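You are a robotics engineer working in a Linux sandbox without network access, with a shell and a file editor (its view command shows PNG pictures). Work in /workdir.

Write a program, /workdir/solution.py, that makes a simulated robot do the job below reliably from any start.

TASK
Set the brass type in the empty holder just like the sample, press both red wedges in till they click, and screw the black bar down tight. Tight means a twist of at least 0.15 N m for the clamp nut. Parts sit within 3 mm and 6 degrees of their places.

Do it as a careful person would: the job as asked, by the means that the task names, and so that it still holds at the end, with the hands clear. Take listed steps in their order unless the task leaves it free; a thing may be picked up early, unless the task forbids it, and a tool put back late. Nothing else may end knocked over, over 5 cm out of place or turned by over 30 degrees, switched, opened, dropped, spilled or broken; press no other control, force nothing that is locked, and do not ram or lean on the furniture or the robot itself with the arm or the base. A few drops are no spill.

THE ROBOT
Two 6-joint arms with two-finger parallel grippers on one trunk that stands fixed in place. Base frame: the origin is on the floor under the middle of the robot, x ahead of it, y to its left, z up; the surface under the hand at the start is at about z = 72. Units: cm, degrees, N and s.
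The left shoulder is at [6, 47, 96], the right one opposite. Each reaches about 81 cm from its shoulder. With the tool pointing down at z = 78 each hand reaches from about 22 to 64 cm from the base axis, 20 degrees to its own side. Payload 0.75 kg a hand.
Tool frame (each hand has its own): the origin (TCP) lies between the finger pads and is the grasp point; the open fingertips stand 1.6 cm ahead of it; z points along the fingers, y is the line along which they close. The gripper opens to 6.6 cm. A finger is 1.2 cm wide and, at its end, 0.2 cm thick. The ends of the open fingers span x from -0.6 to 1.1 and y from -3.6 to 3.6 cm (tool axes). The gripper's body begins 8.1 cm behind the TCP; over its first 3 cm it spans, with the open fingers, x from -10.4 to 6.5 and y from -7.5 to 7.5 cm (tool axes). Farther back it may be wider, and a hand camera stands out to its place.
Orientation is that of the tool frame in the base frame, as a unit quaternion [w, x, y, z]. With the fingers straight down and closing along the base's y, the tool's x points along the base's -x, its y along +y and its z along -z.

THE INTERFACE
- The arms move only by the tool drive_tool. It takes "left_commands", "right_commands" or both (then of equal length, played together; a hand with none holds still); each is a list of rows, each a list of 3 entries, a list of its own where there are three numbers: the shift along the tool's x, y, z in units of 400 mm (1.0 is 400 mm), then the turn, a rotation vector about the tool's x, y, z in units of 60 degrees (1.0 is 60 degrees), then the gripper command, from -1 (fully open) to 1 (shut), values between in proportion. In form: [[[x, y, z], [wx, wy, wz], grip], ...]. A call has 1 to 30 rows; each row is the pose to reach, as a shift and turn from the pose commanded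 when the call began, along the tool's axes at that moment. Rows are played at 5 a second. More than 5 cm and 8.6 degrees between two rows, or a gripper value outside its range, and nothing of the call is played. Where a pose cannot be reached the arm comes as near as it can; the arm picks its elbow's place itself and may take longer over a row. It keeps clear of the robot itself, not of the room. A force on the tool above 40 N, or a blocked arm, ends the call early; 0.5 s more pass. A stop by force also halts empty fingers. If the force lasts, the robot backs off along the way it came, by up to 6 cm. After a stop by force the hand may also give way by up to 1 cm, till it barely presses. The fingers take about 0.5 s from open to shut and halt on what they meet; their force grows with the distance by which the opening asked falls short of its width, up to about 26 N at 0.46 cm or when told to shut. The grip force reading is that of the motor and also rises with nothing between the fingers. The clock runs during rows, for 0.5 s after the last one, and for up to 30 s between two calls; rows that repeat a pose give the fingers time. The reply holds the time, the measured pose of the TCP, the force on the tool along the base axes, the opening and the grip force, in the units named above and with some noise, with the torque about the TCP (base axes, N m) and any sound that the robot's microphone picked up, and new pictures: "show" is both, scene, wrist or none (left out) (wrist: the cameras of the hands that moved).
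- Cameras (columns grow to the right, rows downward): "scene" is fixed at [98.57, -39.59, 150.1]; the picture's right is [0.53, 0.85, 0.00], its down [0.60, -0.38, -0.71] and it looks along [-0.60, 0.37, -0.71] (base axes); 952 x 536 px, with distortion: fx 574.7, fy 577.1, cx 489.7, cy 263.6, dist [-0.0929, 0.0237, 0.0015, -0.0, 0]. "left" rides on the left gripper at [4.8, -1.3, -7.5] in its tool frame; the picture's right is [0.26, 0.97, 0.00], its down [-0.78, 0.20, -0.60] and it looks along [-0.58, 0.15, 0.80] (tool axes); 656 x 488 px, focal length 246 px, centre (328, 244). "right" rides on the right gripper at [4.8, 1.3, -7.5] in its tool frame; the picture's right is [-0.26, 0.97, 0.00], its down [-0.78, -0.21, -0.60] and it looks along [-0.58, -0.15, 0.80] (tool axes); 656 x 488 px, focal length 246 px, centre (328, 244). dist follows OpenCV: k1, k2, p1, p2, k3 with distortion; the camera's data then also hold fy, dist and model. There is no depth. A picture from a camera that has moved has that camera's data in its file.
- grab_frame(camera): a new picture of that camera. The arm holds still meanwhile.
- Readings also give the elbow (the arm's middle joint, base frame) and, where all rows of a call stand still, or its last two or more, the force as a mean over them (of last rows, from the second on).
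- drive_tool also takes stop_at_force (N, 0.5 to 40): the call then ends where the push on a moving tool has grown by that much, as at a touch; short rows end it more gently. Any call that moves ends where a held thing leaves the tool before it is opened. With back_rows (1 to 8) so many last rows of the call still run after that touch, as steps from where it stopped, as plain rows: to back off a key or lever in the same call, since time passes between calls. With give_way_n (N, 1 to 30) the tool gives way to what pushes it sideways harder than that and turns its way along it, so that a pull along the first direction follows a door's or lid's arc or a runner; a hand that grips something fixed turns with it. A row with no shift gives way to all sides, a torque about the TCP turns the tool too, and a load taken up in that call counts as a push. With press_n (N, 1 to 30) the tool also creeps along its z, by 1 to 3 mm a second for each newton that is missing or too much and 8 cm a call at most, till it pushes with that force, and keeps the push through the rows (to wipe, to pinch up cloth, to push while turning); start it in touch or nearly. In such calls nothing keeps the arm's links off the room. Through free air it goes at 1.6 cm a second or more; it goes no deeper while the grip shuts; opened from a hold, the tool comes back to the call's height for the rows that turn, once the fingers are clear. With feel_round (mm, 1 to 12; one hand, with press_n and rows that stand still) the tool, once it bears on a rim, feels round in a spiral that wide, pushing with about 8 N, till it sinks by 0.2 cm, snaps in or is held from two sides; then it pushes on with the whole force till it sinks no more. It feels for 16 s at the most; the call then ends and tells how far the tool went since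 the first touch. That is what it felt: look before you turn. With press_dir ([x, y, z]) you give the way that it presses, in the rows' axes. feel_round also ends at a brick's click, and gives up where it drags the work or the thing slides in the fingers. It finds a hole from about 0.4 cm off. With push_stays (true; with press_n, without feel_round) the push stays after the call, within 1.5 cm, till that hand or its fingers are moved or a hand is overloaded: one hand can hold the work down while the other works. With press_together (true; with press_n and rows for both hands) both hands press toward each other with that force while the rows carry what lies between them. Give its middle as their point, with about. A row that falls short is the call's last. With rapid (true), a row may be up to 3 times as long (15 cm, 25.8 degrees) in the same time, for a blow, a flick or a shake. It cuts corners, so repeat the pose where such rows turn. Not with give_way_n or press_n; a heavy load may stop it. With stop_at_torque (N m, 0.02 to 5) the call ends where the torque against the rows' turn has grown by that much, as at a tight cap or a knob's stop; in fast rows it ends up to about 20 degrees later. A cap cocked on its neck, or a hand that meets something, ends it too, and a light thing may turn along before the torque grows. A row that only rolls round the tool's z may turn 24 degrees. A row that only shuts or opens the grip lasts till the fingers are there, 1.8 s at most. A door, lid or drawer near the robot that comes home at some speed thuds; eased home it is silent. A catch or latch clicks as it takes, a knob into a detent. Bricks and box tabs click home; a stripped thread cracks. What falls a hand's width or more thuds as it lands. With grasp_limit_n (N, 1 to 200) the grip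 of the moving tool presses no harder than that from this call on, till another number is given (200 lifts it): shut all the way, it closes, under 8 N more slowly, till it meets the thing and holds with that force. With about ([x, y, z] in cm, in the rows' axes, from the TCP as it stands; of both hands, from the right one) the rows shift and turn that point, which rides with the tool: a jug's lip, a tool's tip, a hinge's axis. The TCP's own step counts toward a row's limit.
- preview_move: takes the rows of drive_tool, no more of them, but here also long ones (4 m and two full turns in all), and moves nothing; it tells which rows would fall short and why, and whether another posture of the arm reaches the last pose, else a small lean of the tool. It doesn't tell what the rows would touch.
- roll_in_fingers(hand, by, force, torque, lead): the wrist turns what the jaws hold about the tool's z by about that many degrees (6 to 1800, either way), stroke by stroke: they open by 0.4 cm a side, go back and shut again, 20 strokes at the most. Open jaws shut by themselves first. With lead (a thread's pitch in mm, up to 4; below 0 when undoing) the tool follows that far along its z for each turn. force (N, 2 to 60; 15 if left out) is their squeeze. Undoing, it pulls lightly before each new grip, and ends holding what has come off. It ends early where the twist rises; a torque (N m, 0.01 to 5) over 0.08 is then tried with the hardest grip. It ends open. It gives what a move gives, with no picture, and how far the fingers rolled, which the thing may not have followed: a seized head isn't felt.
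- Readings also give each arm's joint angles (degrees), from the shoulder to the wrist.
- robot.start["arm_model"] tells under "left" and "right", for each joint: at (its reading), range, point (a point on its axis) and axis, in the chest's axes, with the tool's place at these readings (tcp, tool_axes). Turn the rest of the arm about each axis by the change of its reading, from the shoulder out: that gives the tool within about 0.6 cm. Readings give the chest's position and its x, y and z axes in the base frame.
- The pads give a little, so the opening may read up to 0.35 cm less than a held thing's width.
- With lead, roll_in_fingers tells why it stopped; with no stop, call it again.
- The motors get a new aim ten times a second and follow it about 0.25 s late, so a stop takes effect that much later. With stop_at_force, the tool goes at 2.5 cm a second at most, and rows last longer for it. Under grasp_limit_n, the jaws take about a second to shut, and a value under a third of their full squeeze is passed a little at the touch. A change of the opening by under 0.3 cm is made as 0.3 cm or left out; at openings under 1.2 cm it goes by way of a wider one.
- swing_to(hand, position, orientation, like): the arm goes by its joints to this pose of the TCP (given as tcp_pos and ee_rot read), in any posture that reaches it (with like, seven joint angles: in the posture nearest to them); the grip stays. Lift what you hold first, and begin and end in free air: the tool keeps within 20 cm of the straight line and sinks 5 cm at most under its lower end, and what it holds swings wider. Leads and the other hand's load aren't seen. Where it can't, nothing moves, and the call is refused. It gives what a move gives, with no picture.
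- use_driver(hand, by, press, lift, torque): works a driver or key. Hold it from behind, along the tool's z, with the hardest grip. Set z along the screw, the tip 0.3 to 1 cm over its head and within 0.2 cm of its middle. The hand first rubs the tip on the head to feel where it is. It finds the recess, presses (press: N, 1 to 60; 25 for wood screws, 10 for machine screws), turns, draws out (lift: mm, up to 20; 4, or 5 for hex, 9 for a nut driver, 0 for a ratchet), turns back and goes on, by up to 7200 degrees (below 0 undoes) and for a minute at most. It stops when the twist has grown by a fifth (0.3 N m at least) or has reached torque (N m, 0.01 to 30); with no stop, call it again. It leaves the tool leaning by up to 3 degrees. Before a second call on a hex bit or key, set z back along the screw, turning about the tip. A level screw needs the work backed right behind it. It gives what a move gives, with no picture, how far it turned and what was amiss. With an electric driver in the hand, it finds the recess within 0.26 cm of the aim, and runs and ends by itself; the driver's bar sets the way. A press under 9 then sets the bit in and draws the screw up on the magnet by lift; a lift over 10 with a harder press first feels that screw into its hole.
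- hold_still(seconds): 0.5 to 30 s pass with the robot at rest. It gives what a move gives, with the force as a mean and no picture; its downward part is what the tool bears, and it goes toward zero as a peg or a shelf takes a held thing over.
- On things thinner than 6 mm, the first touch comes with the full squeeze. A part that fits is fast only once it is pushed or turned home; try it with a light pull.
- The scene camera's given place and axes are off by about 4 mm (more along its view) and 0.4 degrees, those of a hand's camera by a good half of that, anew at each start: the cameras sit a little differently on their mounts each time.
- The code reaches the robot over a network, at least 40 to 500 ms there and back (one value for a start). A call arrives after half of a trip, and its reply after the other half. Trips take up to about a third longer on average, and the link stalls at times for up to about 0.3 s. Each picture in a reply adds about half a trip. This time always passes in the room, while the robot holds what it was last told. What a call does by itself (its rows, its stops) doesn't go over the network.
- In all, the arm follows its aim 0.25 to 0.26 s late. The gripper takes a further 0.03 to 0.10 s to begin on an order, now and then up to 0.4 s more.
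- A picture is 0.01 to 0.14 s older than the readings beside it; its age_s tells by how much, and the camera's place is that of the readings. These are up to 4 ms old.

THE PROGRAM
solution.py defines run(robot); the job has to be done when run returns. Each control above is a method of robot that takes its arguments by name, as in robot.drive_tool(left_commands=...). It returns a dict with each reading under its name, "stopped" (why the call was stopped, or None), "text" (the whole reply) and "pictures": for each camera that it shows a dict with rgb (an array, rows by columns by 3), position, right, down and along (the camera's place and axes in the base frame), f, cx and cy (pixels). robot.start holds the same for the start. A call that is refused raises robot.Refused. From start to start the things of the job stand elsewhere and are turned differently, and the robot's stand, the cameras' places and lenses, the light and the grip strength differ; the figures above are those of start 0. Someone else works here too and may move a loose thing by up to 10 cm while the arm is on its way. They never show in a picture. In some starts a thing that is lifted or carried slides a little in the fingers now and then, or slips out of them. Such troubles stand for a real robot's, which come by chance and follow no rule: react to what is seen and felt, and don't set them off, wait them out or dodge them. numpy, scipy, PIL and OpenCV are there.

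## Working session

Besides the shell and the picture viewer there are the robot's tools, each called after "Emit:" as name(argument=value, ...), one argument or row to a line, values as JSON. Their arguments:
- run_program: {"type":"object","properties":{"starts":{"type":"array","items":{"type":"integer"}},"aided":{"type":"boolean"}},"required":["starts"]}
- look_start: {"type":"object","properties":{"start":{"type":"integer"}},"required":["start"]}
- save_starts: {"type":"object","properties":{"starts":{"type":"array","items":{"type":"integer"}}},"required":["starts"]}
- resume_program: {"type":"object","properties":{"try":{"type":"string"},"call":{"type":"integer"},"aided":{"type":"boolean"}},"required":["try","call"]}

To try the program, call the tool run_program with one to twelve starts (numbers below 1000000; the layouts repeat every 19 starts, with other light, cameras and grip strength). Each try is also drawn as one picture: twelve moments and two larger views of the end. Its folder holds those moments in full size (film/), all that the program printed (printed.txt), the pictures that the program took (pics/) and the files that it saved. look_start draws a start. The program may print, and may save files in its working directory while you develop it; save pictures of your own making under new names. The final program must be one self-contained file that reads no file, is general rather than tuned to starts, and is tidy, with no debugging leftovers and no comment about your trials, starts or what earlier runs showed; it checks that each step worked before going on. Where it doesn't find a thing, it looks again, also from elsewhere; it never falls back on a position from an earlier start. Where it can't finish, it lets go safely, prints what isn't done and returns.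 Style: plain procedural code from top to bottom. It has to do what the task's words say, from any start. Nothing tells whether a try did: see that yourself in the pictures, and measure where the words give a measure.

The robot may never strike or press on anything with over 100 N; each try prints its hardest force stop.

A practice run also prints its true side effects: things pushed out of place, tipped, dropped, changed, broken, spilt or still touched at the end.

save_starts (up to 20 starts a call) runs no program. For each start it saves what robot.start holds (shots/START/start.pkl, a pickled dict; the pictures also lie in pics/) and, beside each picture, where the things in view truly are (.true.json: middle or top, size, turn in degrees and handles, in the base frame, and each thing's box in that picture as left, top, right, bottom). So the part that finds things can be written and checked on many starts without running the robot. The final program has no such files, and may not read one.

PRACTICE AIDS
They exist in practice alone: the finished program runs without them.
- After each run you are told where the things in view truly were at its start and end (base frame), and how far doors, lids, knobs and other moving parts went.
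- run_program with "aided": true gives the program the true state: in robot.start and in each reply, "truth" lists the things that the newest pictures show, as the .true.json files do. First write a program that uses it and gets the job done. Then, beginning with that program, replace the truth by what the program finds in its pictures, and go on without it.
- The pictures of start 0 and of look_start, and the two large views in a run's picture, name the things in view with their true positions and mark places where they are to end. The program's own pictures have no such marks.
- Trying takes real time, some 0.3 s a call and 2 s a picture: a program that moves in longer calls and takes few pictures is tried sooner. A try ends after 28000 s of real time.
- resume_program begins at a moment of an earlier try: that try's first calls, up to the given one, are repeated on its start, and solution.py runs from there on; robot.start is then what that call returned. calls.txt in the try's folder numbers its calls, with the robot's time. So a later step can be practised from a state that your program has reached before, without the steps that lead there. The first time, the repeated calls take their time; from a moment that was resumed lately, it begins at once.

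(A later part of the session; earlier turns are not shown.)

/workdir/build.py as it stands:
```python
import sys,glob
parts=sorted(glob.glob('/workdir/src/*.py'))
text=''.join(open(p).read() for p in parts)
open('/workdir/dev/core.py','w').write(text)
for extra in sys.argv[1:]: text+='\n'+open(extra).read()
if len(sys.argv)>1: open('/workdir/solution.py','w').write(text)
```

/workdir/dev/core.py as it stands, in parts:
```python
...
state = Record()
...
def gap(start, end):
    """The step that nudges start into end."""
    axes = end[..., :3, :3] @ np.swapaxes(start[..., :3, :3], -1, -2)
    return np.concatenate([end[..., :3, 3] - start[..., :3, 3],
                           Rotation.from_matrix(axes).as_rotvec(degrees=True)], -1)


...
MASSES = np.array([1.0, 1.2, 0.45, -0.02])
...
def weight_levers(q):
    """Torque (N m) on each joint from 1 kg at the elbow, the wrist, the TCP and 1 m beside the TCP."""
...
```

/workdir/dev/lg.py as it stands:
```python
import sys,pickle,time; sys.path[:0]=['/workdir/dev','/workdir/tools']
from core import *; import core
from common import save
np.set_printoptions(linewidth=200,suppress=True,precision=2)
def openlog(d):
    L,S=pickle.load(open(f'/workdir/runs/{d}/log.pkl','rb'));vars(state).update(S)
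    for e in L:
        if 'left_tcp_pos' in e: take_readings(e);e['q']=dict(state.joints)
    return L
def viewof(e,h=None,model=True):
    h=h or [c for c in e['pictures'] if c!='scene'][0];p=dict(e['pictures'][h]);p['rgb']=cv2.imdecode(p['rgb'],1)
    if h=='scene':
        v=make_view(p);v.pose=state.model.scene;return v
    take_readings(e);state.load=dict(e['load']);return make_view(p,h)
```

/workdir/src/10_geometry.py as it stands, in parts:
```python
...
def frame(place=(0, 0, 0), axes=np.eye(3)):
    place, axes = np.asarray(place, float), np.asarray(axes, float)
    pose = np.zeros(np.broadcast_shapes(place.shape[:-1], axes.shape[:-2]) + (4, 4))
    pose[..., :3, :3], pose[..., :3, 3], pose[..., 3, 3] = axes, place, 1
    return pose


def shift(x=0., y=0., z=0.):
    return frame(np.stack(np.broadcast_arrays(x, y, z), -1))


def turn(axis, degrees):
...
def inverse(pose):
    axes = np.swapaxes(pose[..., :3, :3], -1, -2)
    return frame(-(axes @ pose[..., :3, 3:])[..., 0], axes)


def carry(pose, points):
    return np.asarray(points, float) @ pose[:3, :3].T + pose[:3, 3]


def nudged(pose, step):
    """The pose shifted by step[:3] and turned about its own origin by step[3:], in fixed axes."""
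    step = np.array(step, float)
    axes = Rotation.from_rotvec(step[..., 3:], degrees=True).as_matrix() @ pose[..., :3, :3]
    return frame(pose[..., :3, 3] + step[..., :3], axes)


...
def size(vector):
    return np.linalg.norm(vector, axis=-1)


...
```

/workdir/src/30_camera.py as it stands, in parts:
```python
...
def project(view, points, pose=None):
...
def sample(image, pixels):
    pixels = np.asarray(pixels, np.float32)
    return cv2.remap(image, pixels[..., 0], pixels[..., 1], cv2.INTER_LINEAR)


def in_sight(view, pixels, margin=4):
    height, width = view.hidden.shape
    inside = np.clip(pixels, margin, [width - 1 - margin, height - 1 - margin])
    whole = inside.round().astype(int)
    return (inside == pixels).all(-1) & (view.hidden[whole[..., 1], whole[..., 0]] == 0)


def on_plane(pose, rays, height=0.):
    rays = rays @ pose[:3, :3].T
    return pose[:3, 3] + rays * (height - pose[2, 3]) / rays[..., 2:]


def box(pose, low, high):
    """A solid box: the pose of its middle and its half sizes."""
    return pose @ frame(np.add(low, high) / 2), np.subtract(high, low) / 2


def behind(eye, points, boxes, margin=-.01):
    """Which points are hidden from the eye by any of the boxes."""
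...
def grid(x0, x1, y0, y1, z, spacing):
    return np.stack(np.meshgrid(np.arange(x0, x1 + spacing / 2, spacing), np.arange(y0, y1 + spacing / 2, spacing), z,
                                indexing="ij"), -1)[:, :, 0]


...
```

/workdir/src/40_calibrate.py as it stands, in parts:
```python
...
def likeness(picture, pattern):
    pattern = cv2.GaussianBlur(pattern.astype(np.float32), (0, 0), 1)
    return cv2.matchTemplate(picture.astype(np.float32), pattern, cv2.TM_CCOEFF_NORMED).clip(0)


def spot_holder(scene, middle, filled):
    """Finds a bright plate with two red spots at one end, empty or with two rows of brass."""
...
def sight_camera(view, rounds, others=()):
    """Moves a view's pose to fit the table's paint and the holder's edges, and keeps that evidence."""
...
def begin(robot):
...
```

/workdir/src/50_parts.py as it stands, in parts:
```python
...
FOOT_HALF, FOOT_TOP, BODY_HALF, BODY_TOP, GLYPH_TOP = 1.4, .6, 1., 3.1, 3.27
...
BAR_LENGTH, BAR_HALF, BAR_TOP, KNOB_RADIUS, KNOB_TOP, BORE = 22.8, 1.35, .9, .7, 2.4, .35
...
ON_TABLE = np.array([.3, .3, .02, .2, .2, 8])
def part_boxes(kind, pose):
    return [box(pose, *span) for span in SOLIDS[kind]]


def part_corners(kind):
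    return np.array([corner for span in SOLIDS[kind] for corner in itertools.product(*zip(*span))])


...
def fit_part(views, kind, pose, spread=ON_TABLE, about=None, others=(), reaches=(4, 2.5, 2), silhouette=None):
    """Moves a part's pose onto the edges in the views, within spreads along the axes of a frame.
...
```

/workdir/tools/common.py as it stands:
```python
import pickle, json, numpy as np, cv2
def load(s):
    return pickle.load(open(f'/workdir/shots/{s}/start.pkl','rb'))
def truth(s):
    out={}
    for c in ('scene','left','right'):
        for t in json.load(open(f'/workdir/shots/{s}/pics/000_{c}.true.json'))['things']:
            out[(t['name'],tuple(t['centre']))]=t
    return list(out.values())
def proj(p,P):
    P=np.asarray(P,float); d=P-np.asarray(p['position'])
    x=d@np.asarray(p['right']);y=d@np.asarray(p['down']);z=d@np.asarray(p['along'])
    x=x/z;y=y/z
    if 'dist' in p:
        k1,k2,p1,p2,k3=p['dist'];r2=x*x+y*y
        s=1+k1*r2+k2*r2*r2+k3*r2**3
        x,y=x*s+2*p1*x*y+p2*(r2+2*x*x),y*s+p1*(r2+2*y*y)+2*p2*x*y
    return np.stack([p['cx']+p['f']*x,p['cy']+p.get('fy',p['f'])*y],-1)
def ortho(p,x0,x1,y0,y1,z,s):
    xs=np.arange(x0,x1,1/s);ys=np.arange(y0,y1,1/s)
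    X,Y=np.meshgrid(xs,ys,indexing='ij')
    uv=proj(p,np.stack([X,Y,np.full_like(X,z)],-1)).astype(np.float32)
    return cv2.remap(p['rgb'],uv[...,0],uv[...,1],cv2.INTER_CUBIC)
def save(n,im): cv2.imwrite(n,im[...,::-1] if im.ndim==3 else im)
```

```bash
cd /workdir && cat >> src/50_parts.py <<'E'


def resting_poses(kind):
    """The ways a part can lie on the table, each with its middle over the origin."""
    if kind == "wedge":
        tips = [np.eye(4), turn(1, 90), turn(0, 90)]
    else:
        lean = 90 + np.degrees(np.arctan2(FOOT_HALF - BODY_HALF, BODY_TOP - FOOT_TOP))
        tips = [turn(1, 90), turn(0, lean), turn(0, 180)]
    corners = [carry(tip, part_corners(kind)) for tip in tips]
    return [shift(*-(c.max(0) + c.min(0))[:2] / 2, -c[:, 2].min()) @ tip for tip, c in zip(tips, corners)]


def draw_boxes(picture, view, boxes, corner=(0, 0)):
    signs = np.array(list(itertools.product((-1, 1), repeat=3)))
    for pose, half in boxes:
        points = carry(pose, signs * half)
        if carry(inverse(view.pose), points)[:, 2].min() > 1:
            hull = cv2.convexHull((16 * (project(view, points) - corner)).astype(np.int32))
            cv2.fillConvexPoly(picture, hull, 1, shift=4)
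    return picture


def spot_blocks(view, kind, zone, others=()):
    """Finds wedges, or types that have toppled, by the outlines of their colour."""
    red, green, blue = cv2.split(cv2.GaussianBlur(view.image, (0, 0), .8))
    if kind == "wedge":
        tint = np.minimum(red - 1.5 * green - 5, blue + 25 - .8 * green).clip(0, 12) / 12
    else:
        tint = np.minimum(np.minimum(red + 12, green) - 1.15 * blue, 2.2 * green - red).clip(0, 12) / 12
    tint *= 1 - cv2.dilate(draw_boxes(view.hidden.copy(), view, others), np.ones((3, 3)))
    places, eye = grid(*zone, 1., .25), view.pose[:3, 3]
    pixels = project(view, places)
    cover = cv2.GaussianBlur(sample(tint, pixels) * (size(places - eye) < min(36, 2 * eye[2])), (0, 0), 3)
    finds = []
    while cover.max() > .62:
        place = places[np.unravel_index(cover.argmax(), cover.shape)] * (1, 1, 0)
        cover[size(places[..., :2] - place[:2]) < 2.2] = 0
        middle = project(view, place + (0, 0, 1))
        half = int(2.8 * view.focal[0] / carry(inverse(view.pose), place)[2])
        slack, corner = half // 3, middle.round() - half
        window = cv2.getRectSubPix(tint, (2 * (half + slack) + 1,) * 2, tuple(corner + half))
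        trials = []
        for rest in resting_poses(kind):
            best = (0, None)
            for yaw in range(0, 180 if kind == "wedge" else 360, 10):
                pose = frame(place) @ turn(2, yaw) @ rest
                score = likeness(window, draw_boxes(np.zeros((2 * half + 1,) * 2, np.uint8), view, part_boxes(kind, pose), corner))
                if score.max() > best[0]:
                    offset = np.array(np.unravel_index(score.argmax(), score.shape))[::-1] - slack
                    rays = np.c_[([middle, middle + offset] - view.centre) / view.focal, [1, 1]]
                    best = (score.max(), frame(np.diff(on_plane(view.pose, rays, 1.), axis=0)[0]) @ pose)
            if best[0] > .6:
                pose, share, _ = fit_part([view], kind, best[1], others=others, reaches=(3, 2, 2))
                trials.append(Record(kind=kind, pose=pose, share=share, match=share * best[0]))
        find = max(trials, key=lambda trial: trial.match, default=None)
        if find and find.share > .65:
            finds.append(find)
    return finds


def spot_bar(view, zone, others=()):
    """The best matches for the bar, a dark grey strip on the blue table."""
    places = grid(zone[0] - 13, zone[1] + 13, zone[2] - 13, zone[3] + 13, BAR_TOP, 1 / 3)
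    pixels = project(view, places)
    red, green, blue = cv2.split(sample(view.image, pixels))
    shows = in_sight(view, pixels) & ~behind(view.pose[:3, 3], places.reshape(-1, 3), others).reshape(red.shape)
    grey = np.exp(-(np.log((blue + 15) / (red + 15)) / .14)**2) * (red < 170)
    grey = np.float32(np.where(shows & (size(places - view.pose[:3, 3]) < 2.5 * view.pose[2, 3]), grey - .4, 0))
    scores, yaws = [], range(0, 180, 2)
    for yaw in yaws:
        x, y, _ = np.moveaxis(abs(carry(turn(2, -yaw), grid(-13, 13, -13, 13, 0, 1 / 3))), -1, 0)
        inside, around = (x < BAR_LENGTH / 2) & (y < BAR_HALF), (x < BAR_LENGTH / 2 + 1.4) & (y < BAR_HALF + 1.4)
        pattern = inside / inside.sum() - (around & ~inside) / (around & ~inside).sum()
        scores.append(cv2.matchTemplate(grey, np.float32(pattern), cv2.TM_CCORR))
    scores, places, finds = np.array(scores), places[39:-39, 39:-39] * (1, 1, 0), []
    while len(finds) < 3 and scores.max() > .25:
        k, i, j = np.unravel_index(scores.argmax(), scores.shape)
        pose, share, count = fit_part([view], "bar", frame(places[i, j]) @ turn(2, yaws[k]), ON_TABLE * [3, 3, 1, 1, 1, 1],
                                      others=others, reaches=(8, 4, 2.5, 2) if view.hand else (3, 2))
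        finds.append(Record(kind="bar", pose=pose, share=share, match=share * scores.max()))
        scores[:, size(places - places[i, j]) < 4] = 0
    return finds
E
python build.py && cd dev && cat > t14.py <<'E'
from lg import *
from common import truth,load
def kindof(t): n=t['name'];return n[7].upper() if n.startswith('letter') else [k for k in('flower','wedge','nut','bar') if k in n][0]
Z=(-18,14,-48,52)
for s in range(19):
    class R: start=load(s)
    sc=begin(R);q,P=spot_holder(state.scene,np.eye(4),True);site=nudged(state.site,state.values[:6])
    S=[box(P,(-5,-12,0),(5,12,4.6)),box(np.eye(4),(-5,-12,0),(5,12,2))]
    t=[t for t in truth(s) if 'bar' in t['name']][0];c=carry(inverse(site),t['centre'])
    print(s,c[:2],t['yaw'],*['(%.1f %.1f %.0f|%.2f %.2f)'%(*(f.pose[:2,3]-c[:2]),(gap(np.eye(4),f.pose)[5]-t['yaw']+90)%180-90,f.share,f.match) for f in spot_bar(state.scene,Z,S)])
for s in (0,3,7):
    L=openlog(f'007_start{s}');site=nudged(state.site,state.values[:6]);V=[viewof(e) for e in L if e.get('pictures')]
    for v in V: sight_camera(v,((3,3),(3,2)))
    S=[box(spot_holder(state.scene,np.eye(4),True)[1],(-5,-12,0),(5,12,4.6)),box(np.eye(4),(-5,-12,0),(5,12,2))]
    T=[(kindof(t),carry(inverse(site),t['centre']),t['yaw']) for t in truth(s)];out={};t0=time.time()
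    for v in V:
        for f in spot_blocks(v,'wedge',Z,S)+spot_bar(v,Z,S):
            c=carry(f.pose,(0,0,1.2));k=min(range(len(T)),key=lambda k:size(T[k][1][:2]-c[:2]));d=c[:2]-T[k][1][:2];dy=(np.degrees(np.arctan2(f.pose[1,1],f.pose[0,1]))-T[k][2])%180-90
            if size(d)>1 or f.kind!=T[k][0]: print('BAD',f.kind,T[k][0],c[:2],d,round(f.share,2),round(f.match,2))
            else: out.setdefault((k,f.kind),[]).append('(%.2f %.2f %.1f %.0f|%.2f %.2f)'%(*d,c[2],dy,f.share,f.match))
    print(s,time.time()-t0)
    for k in sorted(out): print(k,*out[k][:6])
E
python t14.py
```

```text
0 [ -8.1 -33.6] -87.0 (-0.6 0.4 -0|0.99 0.73) (-0.4 -3.3 -0|0.55 0.33) (-0.8 4.9 -0|0.53 0.31)
1 [ -5.95 -30.05] -92.0 (-0.1 -0.4 -0|0.97 0.74) (-0.3 -3.9 -0|0.55 0.34) (0.1 3.7 -1|0.50 0.29)
2 [ -8.85 -29.96] -88.0 (0.2 0.1 0|0.97 0.81) (0.3 -3.5 0|0.55 0.37) (-0.0 4.6 0|0.55 0.37)
3 [ -7.49 -27.62] -87.0 (-0.4 0.1 0|0.97 0.77) (-0.6 3.7 0|0.62 0.39) (-0.2 -4.4 0|0.54 0.34)
4 [ -4.53 -35.72] -91.0 (0.5 0.7 -0|0.93 0.61) (0.4 -2.9 -0|0.46 0.25) (0.6 4.8 -0|0.41 0.20)
5 [-10.2  -26.68] -86.0 (0.5 0.1 -1|0.96 0.79) (0.3 3.9 -1|0.53 0.36) (0.8 -4.2 -1|0.50 0.33)
6 [-12.4   -6.01] -94.0 (-0.2 -0.2 0|0.98 0.53) (-3.3 5.8 4|0.49 0.23) (-3.3 9.9 4|0.51 0.22)
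7 [ -9.43 -18.88] -69.0 (-0.3 -0.1 -0|0.93 0.73) (-1.8 3.8 -0|0.52 0.31) (1.2 -4.3 -0|0.59 0.34)
8 [ -6.29 -36.96] 83.0 (0.8 -0.4 -0|0.94 0.64) (0.5 -3.4 -0|0.63 0.34) (-9.9 36.8 6|0.38 0.21)
9 [ -7.99 -28.14] -84.0 (0.9 -0.7 -0|0.98 0.50) (18.7 39.8 -5|0.36 0.17) (18.5 43.8 -6|0.30 0.13)
10 [-10.09 -26.02] -114.0 (0.9 -0.6 0|0.92 0.64) (-1.0 -4.9 0|0.51 0.31) (2.7 3.7 0|0.58 0.32)
11 [ -7.44 -31.98] -83.0 (-0.3 -0.2 0|0.97 0.70) (-8.7 38.5 -7|0.35 0.22) (-8.7 31.2 -7|0.35 0.21)
12 [ -9.13 -14.28] -74.0 (0.0 0.2 0|0.97 0.83) (-1.4 5.1 0|0.57 0.36) (1.1 -3.6 0|0.60 0.37)
13 [ -5.82 -32.44] -76.0 (-0.1 -0.1 0|0.97 0.60) (-1.2 4.3 0|0.51 0.29) (0.9 -4.1 1|0.49 0.24)
14 [-11.94 -26.65] -102.0 (0.5 0.1 0|1.00 0.76) (1.3 3.7 0|0.59 0.36) (22.3 42.0 11|0.29 0.18)
15 [ -6.37 -20.99] 91.0 (16.7 32.6 1|0.25 0.13) (-8.5 3.8 -1|0.40 0.20) (16.8 36.9 0|0.28 0.13)
16 [ -9.7 -26.3] -89.0 (-0.0 -0.3 0|0.97 0.74) (0.0 -3.5 -0|0.56 0.33) (-0.1 4.3 0|0.60 0.34)
17 [ -8.51 -25.9 ] -82.0 (0.4 -0.3 -0|0.88 0.64) (-0.1 3.8 0|0.48 0.27) (1.1 -5.0 -0|0.47 0.26)
18 [-11.1  -32.82] 117.0 (0.9 -0.5 -0|0.97 0.38) (-7.0 84.5 -27|0.23 0.08) (2.7 -4.2 -0|0.51 0.16)
BAD bar bar [ -8.57 -36.97] [ 0.86 -3.72] 0.54 0.34
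BAD bar bar [ -8.95 -29.  ] [0.48 4.25] 0.52 0.32
BAD bar bar [ -8.54 -36.97] [ 0.89 -3.72] 0.48 0.31
BAD bar bar [ -8.9  -29.55] [0.53 3.69] 0.49 0.3
BAD bar S [-2.29 21.22] [-0.26 -2.2 ] 0.33 0.15
BAD bar S [-1.97 25.44] [0.07 2.02] 0.22 0.1
BAD bar S [-2.49 17.63] [-0.46 -5.79] 0.34 0.13
BAD bar bar [ -8.97 -29.42] [0.46 3.82] 0.6 0.33
BAD bar E [-8.66 17.19] [0.45 8.74] 0.45 0.24
BAD bar wedge [ 13.83 -18.66] [  7.7  -16.04] 0.05 0.01
BAD bar E [11.52 12.46] [ 7.29 -5.33] 0.37 0.15
BAD bar E [11.53  8.32] [ 7.29 -9.46] 0.3 0.1
BAD bar E [11.57 15.76] [ 7.33 -2.02] 0.33 0.1
BAD bar W [-14.79  21.25] [ 0.03 -5.03] 0.67 0.17
BAD bar flower [ 5.6  46.83] [-1.42 12.86] 0.33 0.16
BAD bar E [11.84 15.69] [ 7.61 -2.09] 0.35 0.16
BAD bar flower [ 6.73 51.14] [-0.29 17.17] 0.29 0.13
BAD bar E [11.54 11.66] [ 7.3  -6.12] 0.39 0.21
BAD bar E [11.52 15.59] [ 7.28 -2.2 ] 0.34 0.15
BAD bar wedge [11.67  8.01] [ 5.54 10.64] 0.4 0.17
BAD bar W [-17.97  27.03] [-3.15  0.75] 0.52 0.17
BAD bar W [-15.28  24.05] [-0.46 -2.23] 0.52 0.14
BAD bar E [11.31 13.24] [ 7.07 -4.55] 0.32 0.09
BAD bar E [11.42 23.45] [7.18 5.67] 0.18 0.06
BAD bar E [11.46 11.6 ] [ 7.22 -6.19] 0.24 0.07
BAD bar E [11.15 17.03] [ 6.92 -0.75] 0.27 0.08
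BAD bar E [10.8   9.68] [ 6.56 -8.11] 0.35 0.12
BAD bar E [11.31 14.01] [ 7.07 -3.77] 0.47 0.14
BAD bar K [-4.34 40.63] [-0.26  6.71] 0.45 0.13
BAD bar E [11.48 15.58] [ 7.25 -2.21] 0.35 0.11
BAD bar E [11.72 20.19] [7.48 2.4 ] 0.33 0.1
BAD bar E [11.92 23.46] [7.69 5.67] 0.33 0.09
0 6.8777430057525635
(11, 'bar') (0.69 -0.02 1.2 -0|0.97 0.78) (0.70 0.01 1.2 -0|0.98 0.81) (0.64 -0.02 1.2 -0|0.95 0.64)
(12, 'wedge') (0.58 0.08 0.8 0|0.86 0.83) (0.55 0.03 0.8 2|0.93 0.84) (0.53 0.00 0.8 2|1.00 0.73) (0.55 0.06 0.8 0|0.96 0.82) (0.54 0.12 0.8 2|0.95 0.86) (0.51 0.17 0.8 2|0.84 0.63)
(14, 'wedge') (0.56 -0.03 0.8 -2|0.73 0.66) (0.50 -0.02 0.8 3|0.97 0.89) (0.51 0.01 0.8 0|0.85 0.79) (0.50 0.03 0.8 0|0.97 0.92) (0.53 0.01 0.8 1|0.76 0.70) (0.56 0.01 0.8 1|0.77 0.69)
BAD bar bar [ -7.69 -31.71] [-0.47 -4.78] 0.47 0.22
BAD bar bar [ -8.05 -24.54] [-0.83  2.38] 0.54 0.23
BAD bar bar [ -7.64 -31.34] [-0.42 -4.41] 0.53 0.34
BAD bar bar [ -8.12 -23.28] [-0.9   3.65] 0.64 0.39
BAD bar bar [ -7.74 -31.4 ] [-0.51 -4.47] 0.48 0.29
BAD bar bar [ -8.15 -23.38] [-0.92  3.55] 0.44 0.22
BAD bar bar [ -8.06 -23.96] [-0.84  2.97] 0.59 0.37
BAD bar bar [ -7.64 -31.78] [-0.42 -4.85] 0.59 0.32
BAD bar bar [ -8.16 -22.97] [-0.94  3.96] 0.55 0.34
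BAD bar bar [ -7.8  -30.02] [-0.57 -3.09] 0.64 0.38
BAD bar bar [ -7.65 -31.18] [-0.42 -4.25] 0.47 0.32
BAD bar bar [ -8.08 -23.42] [-0.86  3.51] 0.49 0.3
BAD bar A [11.32 14.71] [ 4.8  -9.22] 0.4 0.22
BAD bar wedge [11.34 10.34] [10.75 -6.92] 0.32 0.16
BAD bar A [11.45 19.15] [ 4.93 -4.77] 0.4 0.18
BAD bar wedge [13.96  1.54] [ 13.37 -15.72] 0.23 0.08
BAD bar P [-17.28  28.02] [-1.74 -0.56] 0.69 0.2
BAD bar W [ 9.81 37.41] [10.26 -1.64] 0.17 0.05
BAD bar wedge [10.7  10.16] [10.12 -7.1 ] 0.44 0.13
BAD bar A [10.95 14.82] [ 4.43 -9.11] 0.44 0.13
BAD bar wedge [10.2   6.06] [  9.61 -11.2 ] 0.41 0.11
BAD bar R [ 5.53 30.92] [4.06 2.75] 0.15 0.04
BAD bar A [11.12 19.36] [ 4.61 -4.56] 0.3 0.08
BAD bar A [14.04 24.33] [7.52 0.4 ] 0.24 0.07
BAD bar W [ 8.59 35.26] [ 9.04 -3.79] 0.12 0.03
BAD bar A [11.34 14.94] [ 4.82 -8.99] 0.36 0.15
BAD bar wedge [11.01 10.89] [10.42 -6.37] 0.39 0.14
BAD bar E [-14.61  33.9 ] [-3.2  -1.33] 0.43 0.16
BAD bar wedge [11.18 11.91] [10.59 -5.35] 0.25 0.07
BAD bar A [11.06 17.79] [ 4.54 -6.13] 0.3 0.09
BAD bar A [ 9.79 23.35] [ 3.27 -0.57] 0.22 0.06
BAD bar W [12.31 52.08] [12.76 13.03] 0.49 0.14
BAD bar wedge [14.19  1.48] [ 13.6  -15.78] 0.26 0.09
BAD bar wedge [11.02 12.72] [10.43 -4.54] 0.42 0.13
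BAD bar W [ 9.9  38.93] [10.36 -0.12] 0.22 0.06
3 5.810140371322632
(11, 'bar') (-0.68 -0.55 1.2 -0|0.90 0.52) (-0.65 -0.53 1.2 0|0.99 0.76) (-0.71 -0.54 1.2 -0|0.86 0.59) (-0.66 -0.47 1.2 0|0.97 0.69) (-0.70 -0.55 1.2 0|0.96 0.76) (-0.65 -0.52 1.2 0|0.89 0.74)
(12, 'wedge') (-0.19 -0.59 0.8 -0|1.00 0.96) (-0.21 -0.51 0.8 -0|0.96 0.91) (-0.22 -0.55 0.8 -1|0.98 0.94) (-0.19 -0.56 0.8 1|0.93 0.89) (-0.21 -0.57 0.8 2|0.89 0.85) (-0.21 -0.59 0.8 -1|0.87 0.83)
(14, 'wedge') (-0.20 -0.37 0.8 -0|0.93 0.89)
BAD bar nut [-15.54   6.57] [-0.78 -0.98] 0.24 0.1
BAD bar E [11.69 12.37] [4.43 9.82] 0.35 0.14
BAD bar nut [-15.55  12.83] [-4.56 -0.84] 0.25 0.1
BAD bar bar [ -8.17 -23.06] [ 1.67 -4.53] 0.55 0.26
BAD bar bar [-11.16 -15.12] [-1.32  3.41] 0.6 0.24
BAD bar bar [-15.55 -30.34] [ -5.72 -11.81] 0.28 0.15
BAD bar bar [-15.55 -26.48] [-5.71 -7.95] 0.29 0.14
BAD bar bar [ -8.13 -23.33] [ 1.7 -4.8] 0.56 0.24
BAD bar bar [-15.17 -18.48] [-5.33  0.05] 0.29 0.12
BAD bar wedge [ 13.88 -30.04] [  7.36 -19.09] 0.17 0.06
BAD bar bar [-15.55  -9.59] [-5.71  8.94] 0.3 0.13
BAD bar R [-15.55  -6.06] [-9.24 -3.25] 0.29 0.11
BAD bar bar [-15.54 -14.1 ] [-5.7   4.43] 0.28 0.1
BAD bar bar [-15.45 -28.19] [-5.62 -9.66] 0.25 0.11
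BAD bar bar [-15.45 -24.17] [-5.61 -5.64] 0.21 0.08
BAD bar nut [-15.52  19.95] [-4.53  6.28] 0.29 0.12
BAD bar nut [-15.49  16.29] [-4.5   2.62] 0.32 0.1
BAD bar flower [-15.68  23.3 ] [-9.26  3.41] 0.28 0.08
BAD bar E [11.52 14.81] [ 4.26 12.26] 0.39 0.19
BAD bar W [11.49 41.64] [13.21 -0.67] 0.19 0.09
BAD bar E [11.49 10.79] [4.22 8.24] 0.35 0.14
BAD bar flower [-17.67  24.44] [-11.26   4.56] 0.1 0.03
BAD bar E [11.58 11.23] [4.32 8.68] 0.47 0.22
BAD bar E [11.49  7.44] [4.22 4.89] 0.41 0.17
BAD bar A [11.62 15.41] [  6.87 -11.22] 0.54 0.21
BAD bar E [14.14  0.73] [ 6.88 -1.82] 0.33 0.12
BAD bar bar [-11.01 -15.57] [-1.17  2.96] 0.61 0.19
BAD bar R [-13.91  -7.89] [-7.6  -5.08] 0.61 0.19
BAD bar bar [-12.81 -10.88] [-2.97  7.65] 0.39 0.14
BAD bar bar [-11.34 -14.57] [-1.5   3.96] 0.38 0.13
BAD bar bar [-10.27 -17.56] [-0.43  0.97] 0.64 0.22
BAD bar bar [-12.41 -11.95] [-2.57  6.58] 0.49 0.16
BAD bar R [-14.32  -6.96] [-8.01 -4.15] 0.48 0.16
BAD bar R [-13.58  -8.74] [-7.27 -5.93] 0.45 0.21
BAD bar bar [-11.8  -13.51] [-1.96  5.02] 0.48 0.21
BAD bar R [-15.28  -3.9 ] [-8.96 -1.09] 0.26 0.07
BAD bar bar [-10.99 -15.73] [-1.15  2.81] 0.49 0.13
7 6.375612735748291
(11, 'bar') (0.10 -0.39 1.2 -0|0.93 0.50) (0.04 -0.40 1.2 -0|0.97 0.48) (0.06 -0.41 1.2 -0|0.93 0.44) (0.05 -0.40 1.2 -0|0.91 0.38) (0.14 -0.38 1.2 -0|0.71 0.23) (0.10 -0.40 1.2 -0|0.95 0.40)
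(12, 'wedge') (0.19 -0.43 0.8 -1|0.97 0.91) (0.25 -0.43 0.8 -2|0.85 0.83) (0.23 -0.42 0.8 -0|0.95 0.92) (0.23 -0.38 0.8 -1|0.99 0.96) (0.23 -0.42 0.8 -1|0.84 0.71)
(14, 'wedge') (0.04 -0.46 1.2 -1|0.74 0.70) (0.09 -0.45 0.8 -0|0.94 0.92) (0.01 -0.39 0.8 -2|0.93 0.77) (0.02 -0.53 0.8 -1|0.90 0.83) (0.04 -0.30 0.8 2|0.75 0.69)
```

```bash
cd /workdir && python - <<'E'
p='src/50_parts.py';s=open(p).read()
s=s.replace('''    """The best matches for the bar, a dark grey strip on the blue table."""''','''    """Finds the bar, a dark grey strip on the blue table."""''')
s=s.replace('''    scores, places, finds = np.array(scores), places[39:-39, 39:-39] * (1, 1, 0), []
    while len(finds) < 3 and scores.max() > .25:
''','''    scores, places = np.array(scores), places[39:-39, 39:-39] * (1, 1, 0)
    for _ in range(3):
''').replace('''        finds.append(Record(kind="bar", pose=pose, share=share, match=share * scores.max()))
        scores[:, size(places - places[i, j]) < 4] = 0
    return finds''','''        if share > .8 and scores.max() > .3 and count > 150:
            return [Record(kind="bar", pose=pose, share=share, match=share * scores.max())]
        scores[:, size(places - places[i, j]) < 4] = 0
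    return []''')
open(p,'w').write(s)
E
python build.py; ls runs; cd dev; cat > t15.py <<'E'
from lg import *
import glob,os
from scipy.optimize import least_squares
def data(pats):
    D=[]
    for pat in pats:
      for d in sorted(glob.glob('/workdir/runs/'+pat)):
        if not os.path.exists(d+'/log.pkl'): continue
        L=openlog(os.path.basename(d))
        for a,b in zip(L,L[1:]):
            if b['name']=='drive_tool' and 'q' in a and not b['stopped'] and b['rows']>1:
                h=b['moved'][0];D.append((b['q'][h],b['aim'][h]-b['q'][h],b['q'][h]-a['q'][h],b['load'][h],b['tag'],d[-8:]+h))
    return D
if __name__=='__main__':
  D=data(['007*','008*','009*']);Q=np.array([d[0] for d in D]);LE=np.array([d[1] for d in D]);DQ=np.array([d[2] for d in D]);W=weight_levers(Q);print(len(D))
  T=W@MASSES
  for j in range(6):
    k=abs(DQ[:,j])>.25;s=np.sign(DQ[k,j]);t=T[k,j]
    for name,A in (('a',np.c_[-t,s,s*abs(t),0*s+1]),('b',np.c_[-W[k,j],s,s*abs(t),0*s+1])):
        A=A[:,abs(A).max(0)>1e-6]
        r=least_squares(lambda x:A@x-LE[k,j],np.zeros(A.shape[1]),loss='soft_l1',f_scale=.2);print(j+1,k.sum(),name,r.x.round(3).tolist(),'rms',r.fun.std().round(2),'tau',t.min().round(1),t.max().round(1))
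E
python t15.py
```

```text
002_start1
003_start0
004_start0
005_start0
005_start1
005_start2
005_start3
006_start0
006_start14
006_start3
006_start7
007_start0
007_start3
007_start7
008_start0
009_start0
845
1 188 a [0.232, 0.008] rms 0.15 tau 0.0 0.0
1 188 b [0.232, 0.008] rms 0.15 tau 0.0 0.0
2 314 a [0.134, 0.289, 0.04, 0.132] rms 0.38 tau 2.5 12.6
2 314 b [0.263, -0.028, 0.138, -0.004, 0.317, 0.037, -0.115] rms 0.38 tau 2.5 12.6
3 424 a [-0.053, 1.492, -0.259, -0.713] rms 0.59 tau 3.0 5.2
3 424 b [0.3, -0.197, 0.006, 1.39, -0.239, -0.238] rms 0.58 tau 3.0 5.2
4 339 a [0.488, 0.101, -0.159, -0.003] rms 0.16 tau -0.4 0.4
4 339 b [0.26, -0.005, 0.095, -0.147, 0.002] rms 0.16 tau -0.4 0.4
5 490 a [0.459, 0.051, -0.259, -0.005] rms 0.33 tau -0.3 0.4
5 490 b [0.242, -0.006, 0.053, -0.272, -0.01] rms 0.33 tau -0.3 0.4
6 271 a [0.081, 0.253, -0.835, -0.043] rms 0.25 tau -0.1 0.1
6 271 b [-0.002, 0.253, -0.835, -0.043] rms 0.25 tau -0.1 0.1
```

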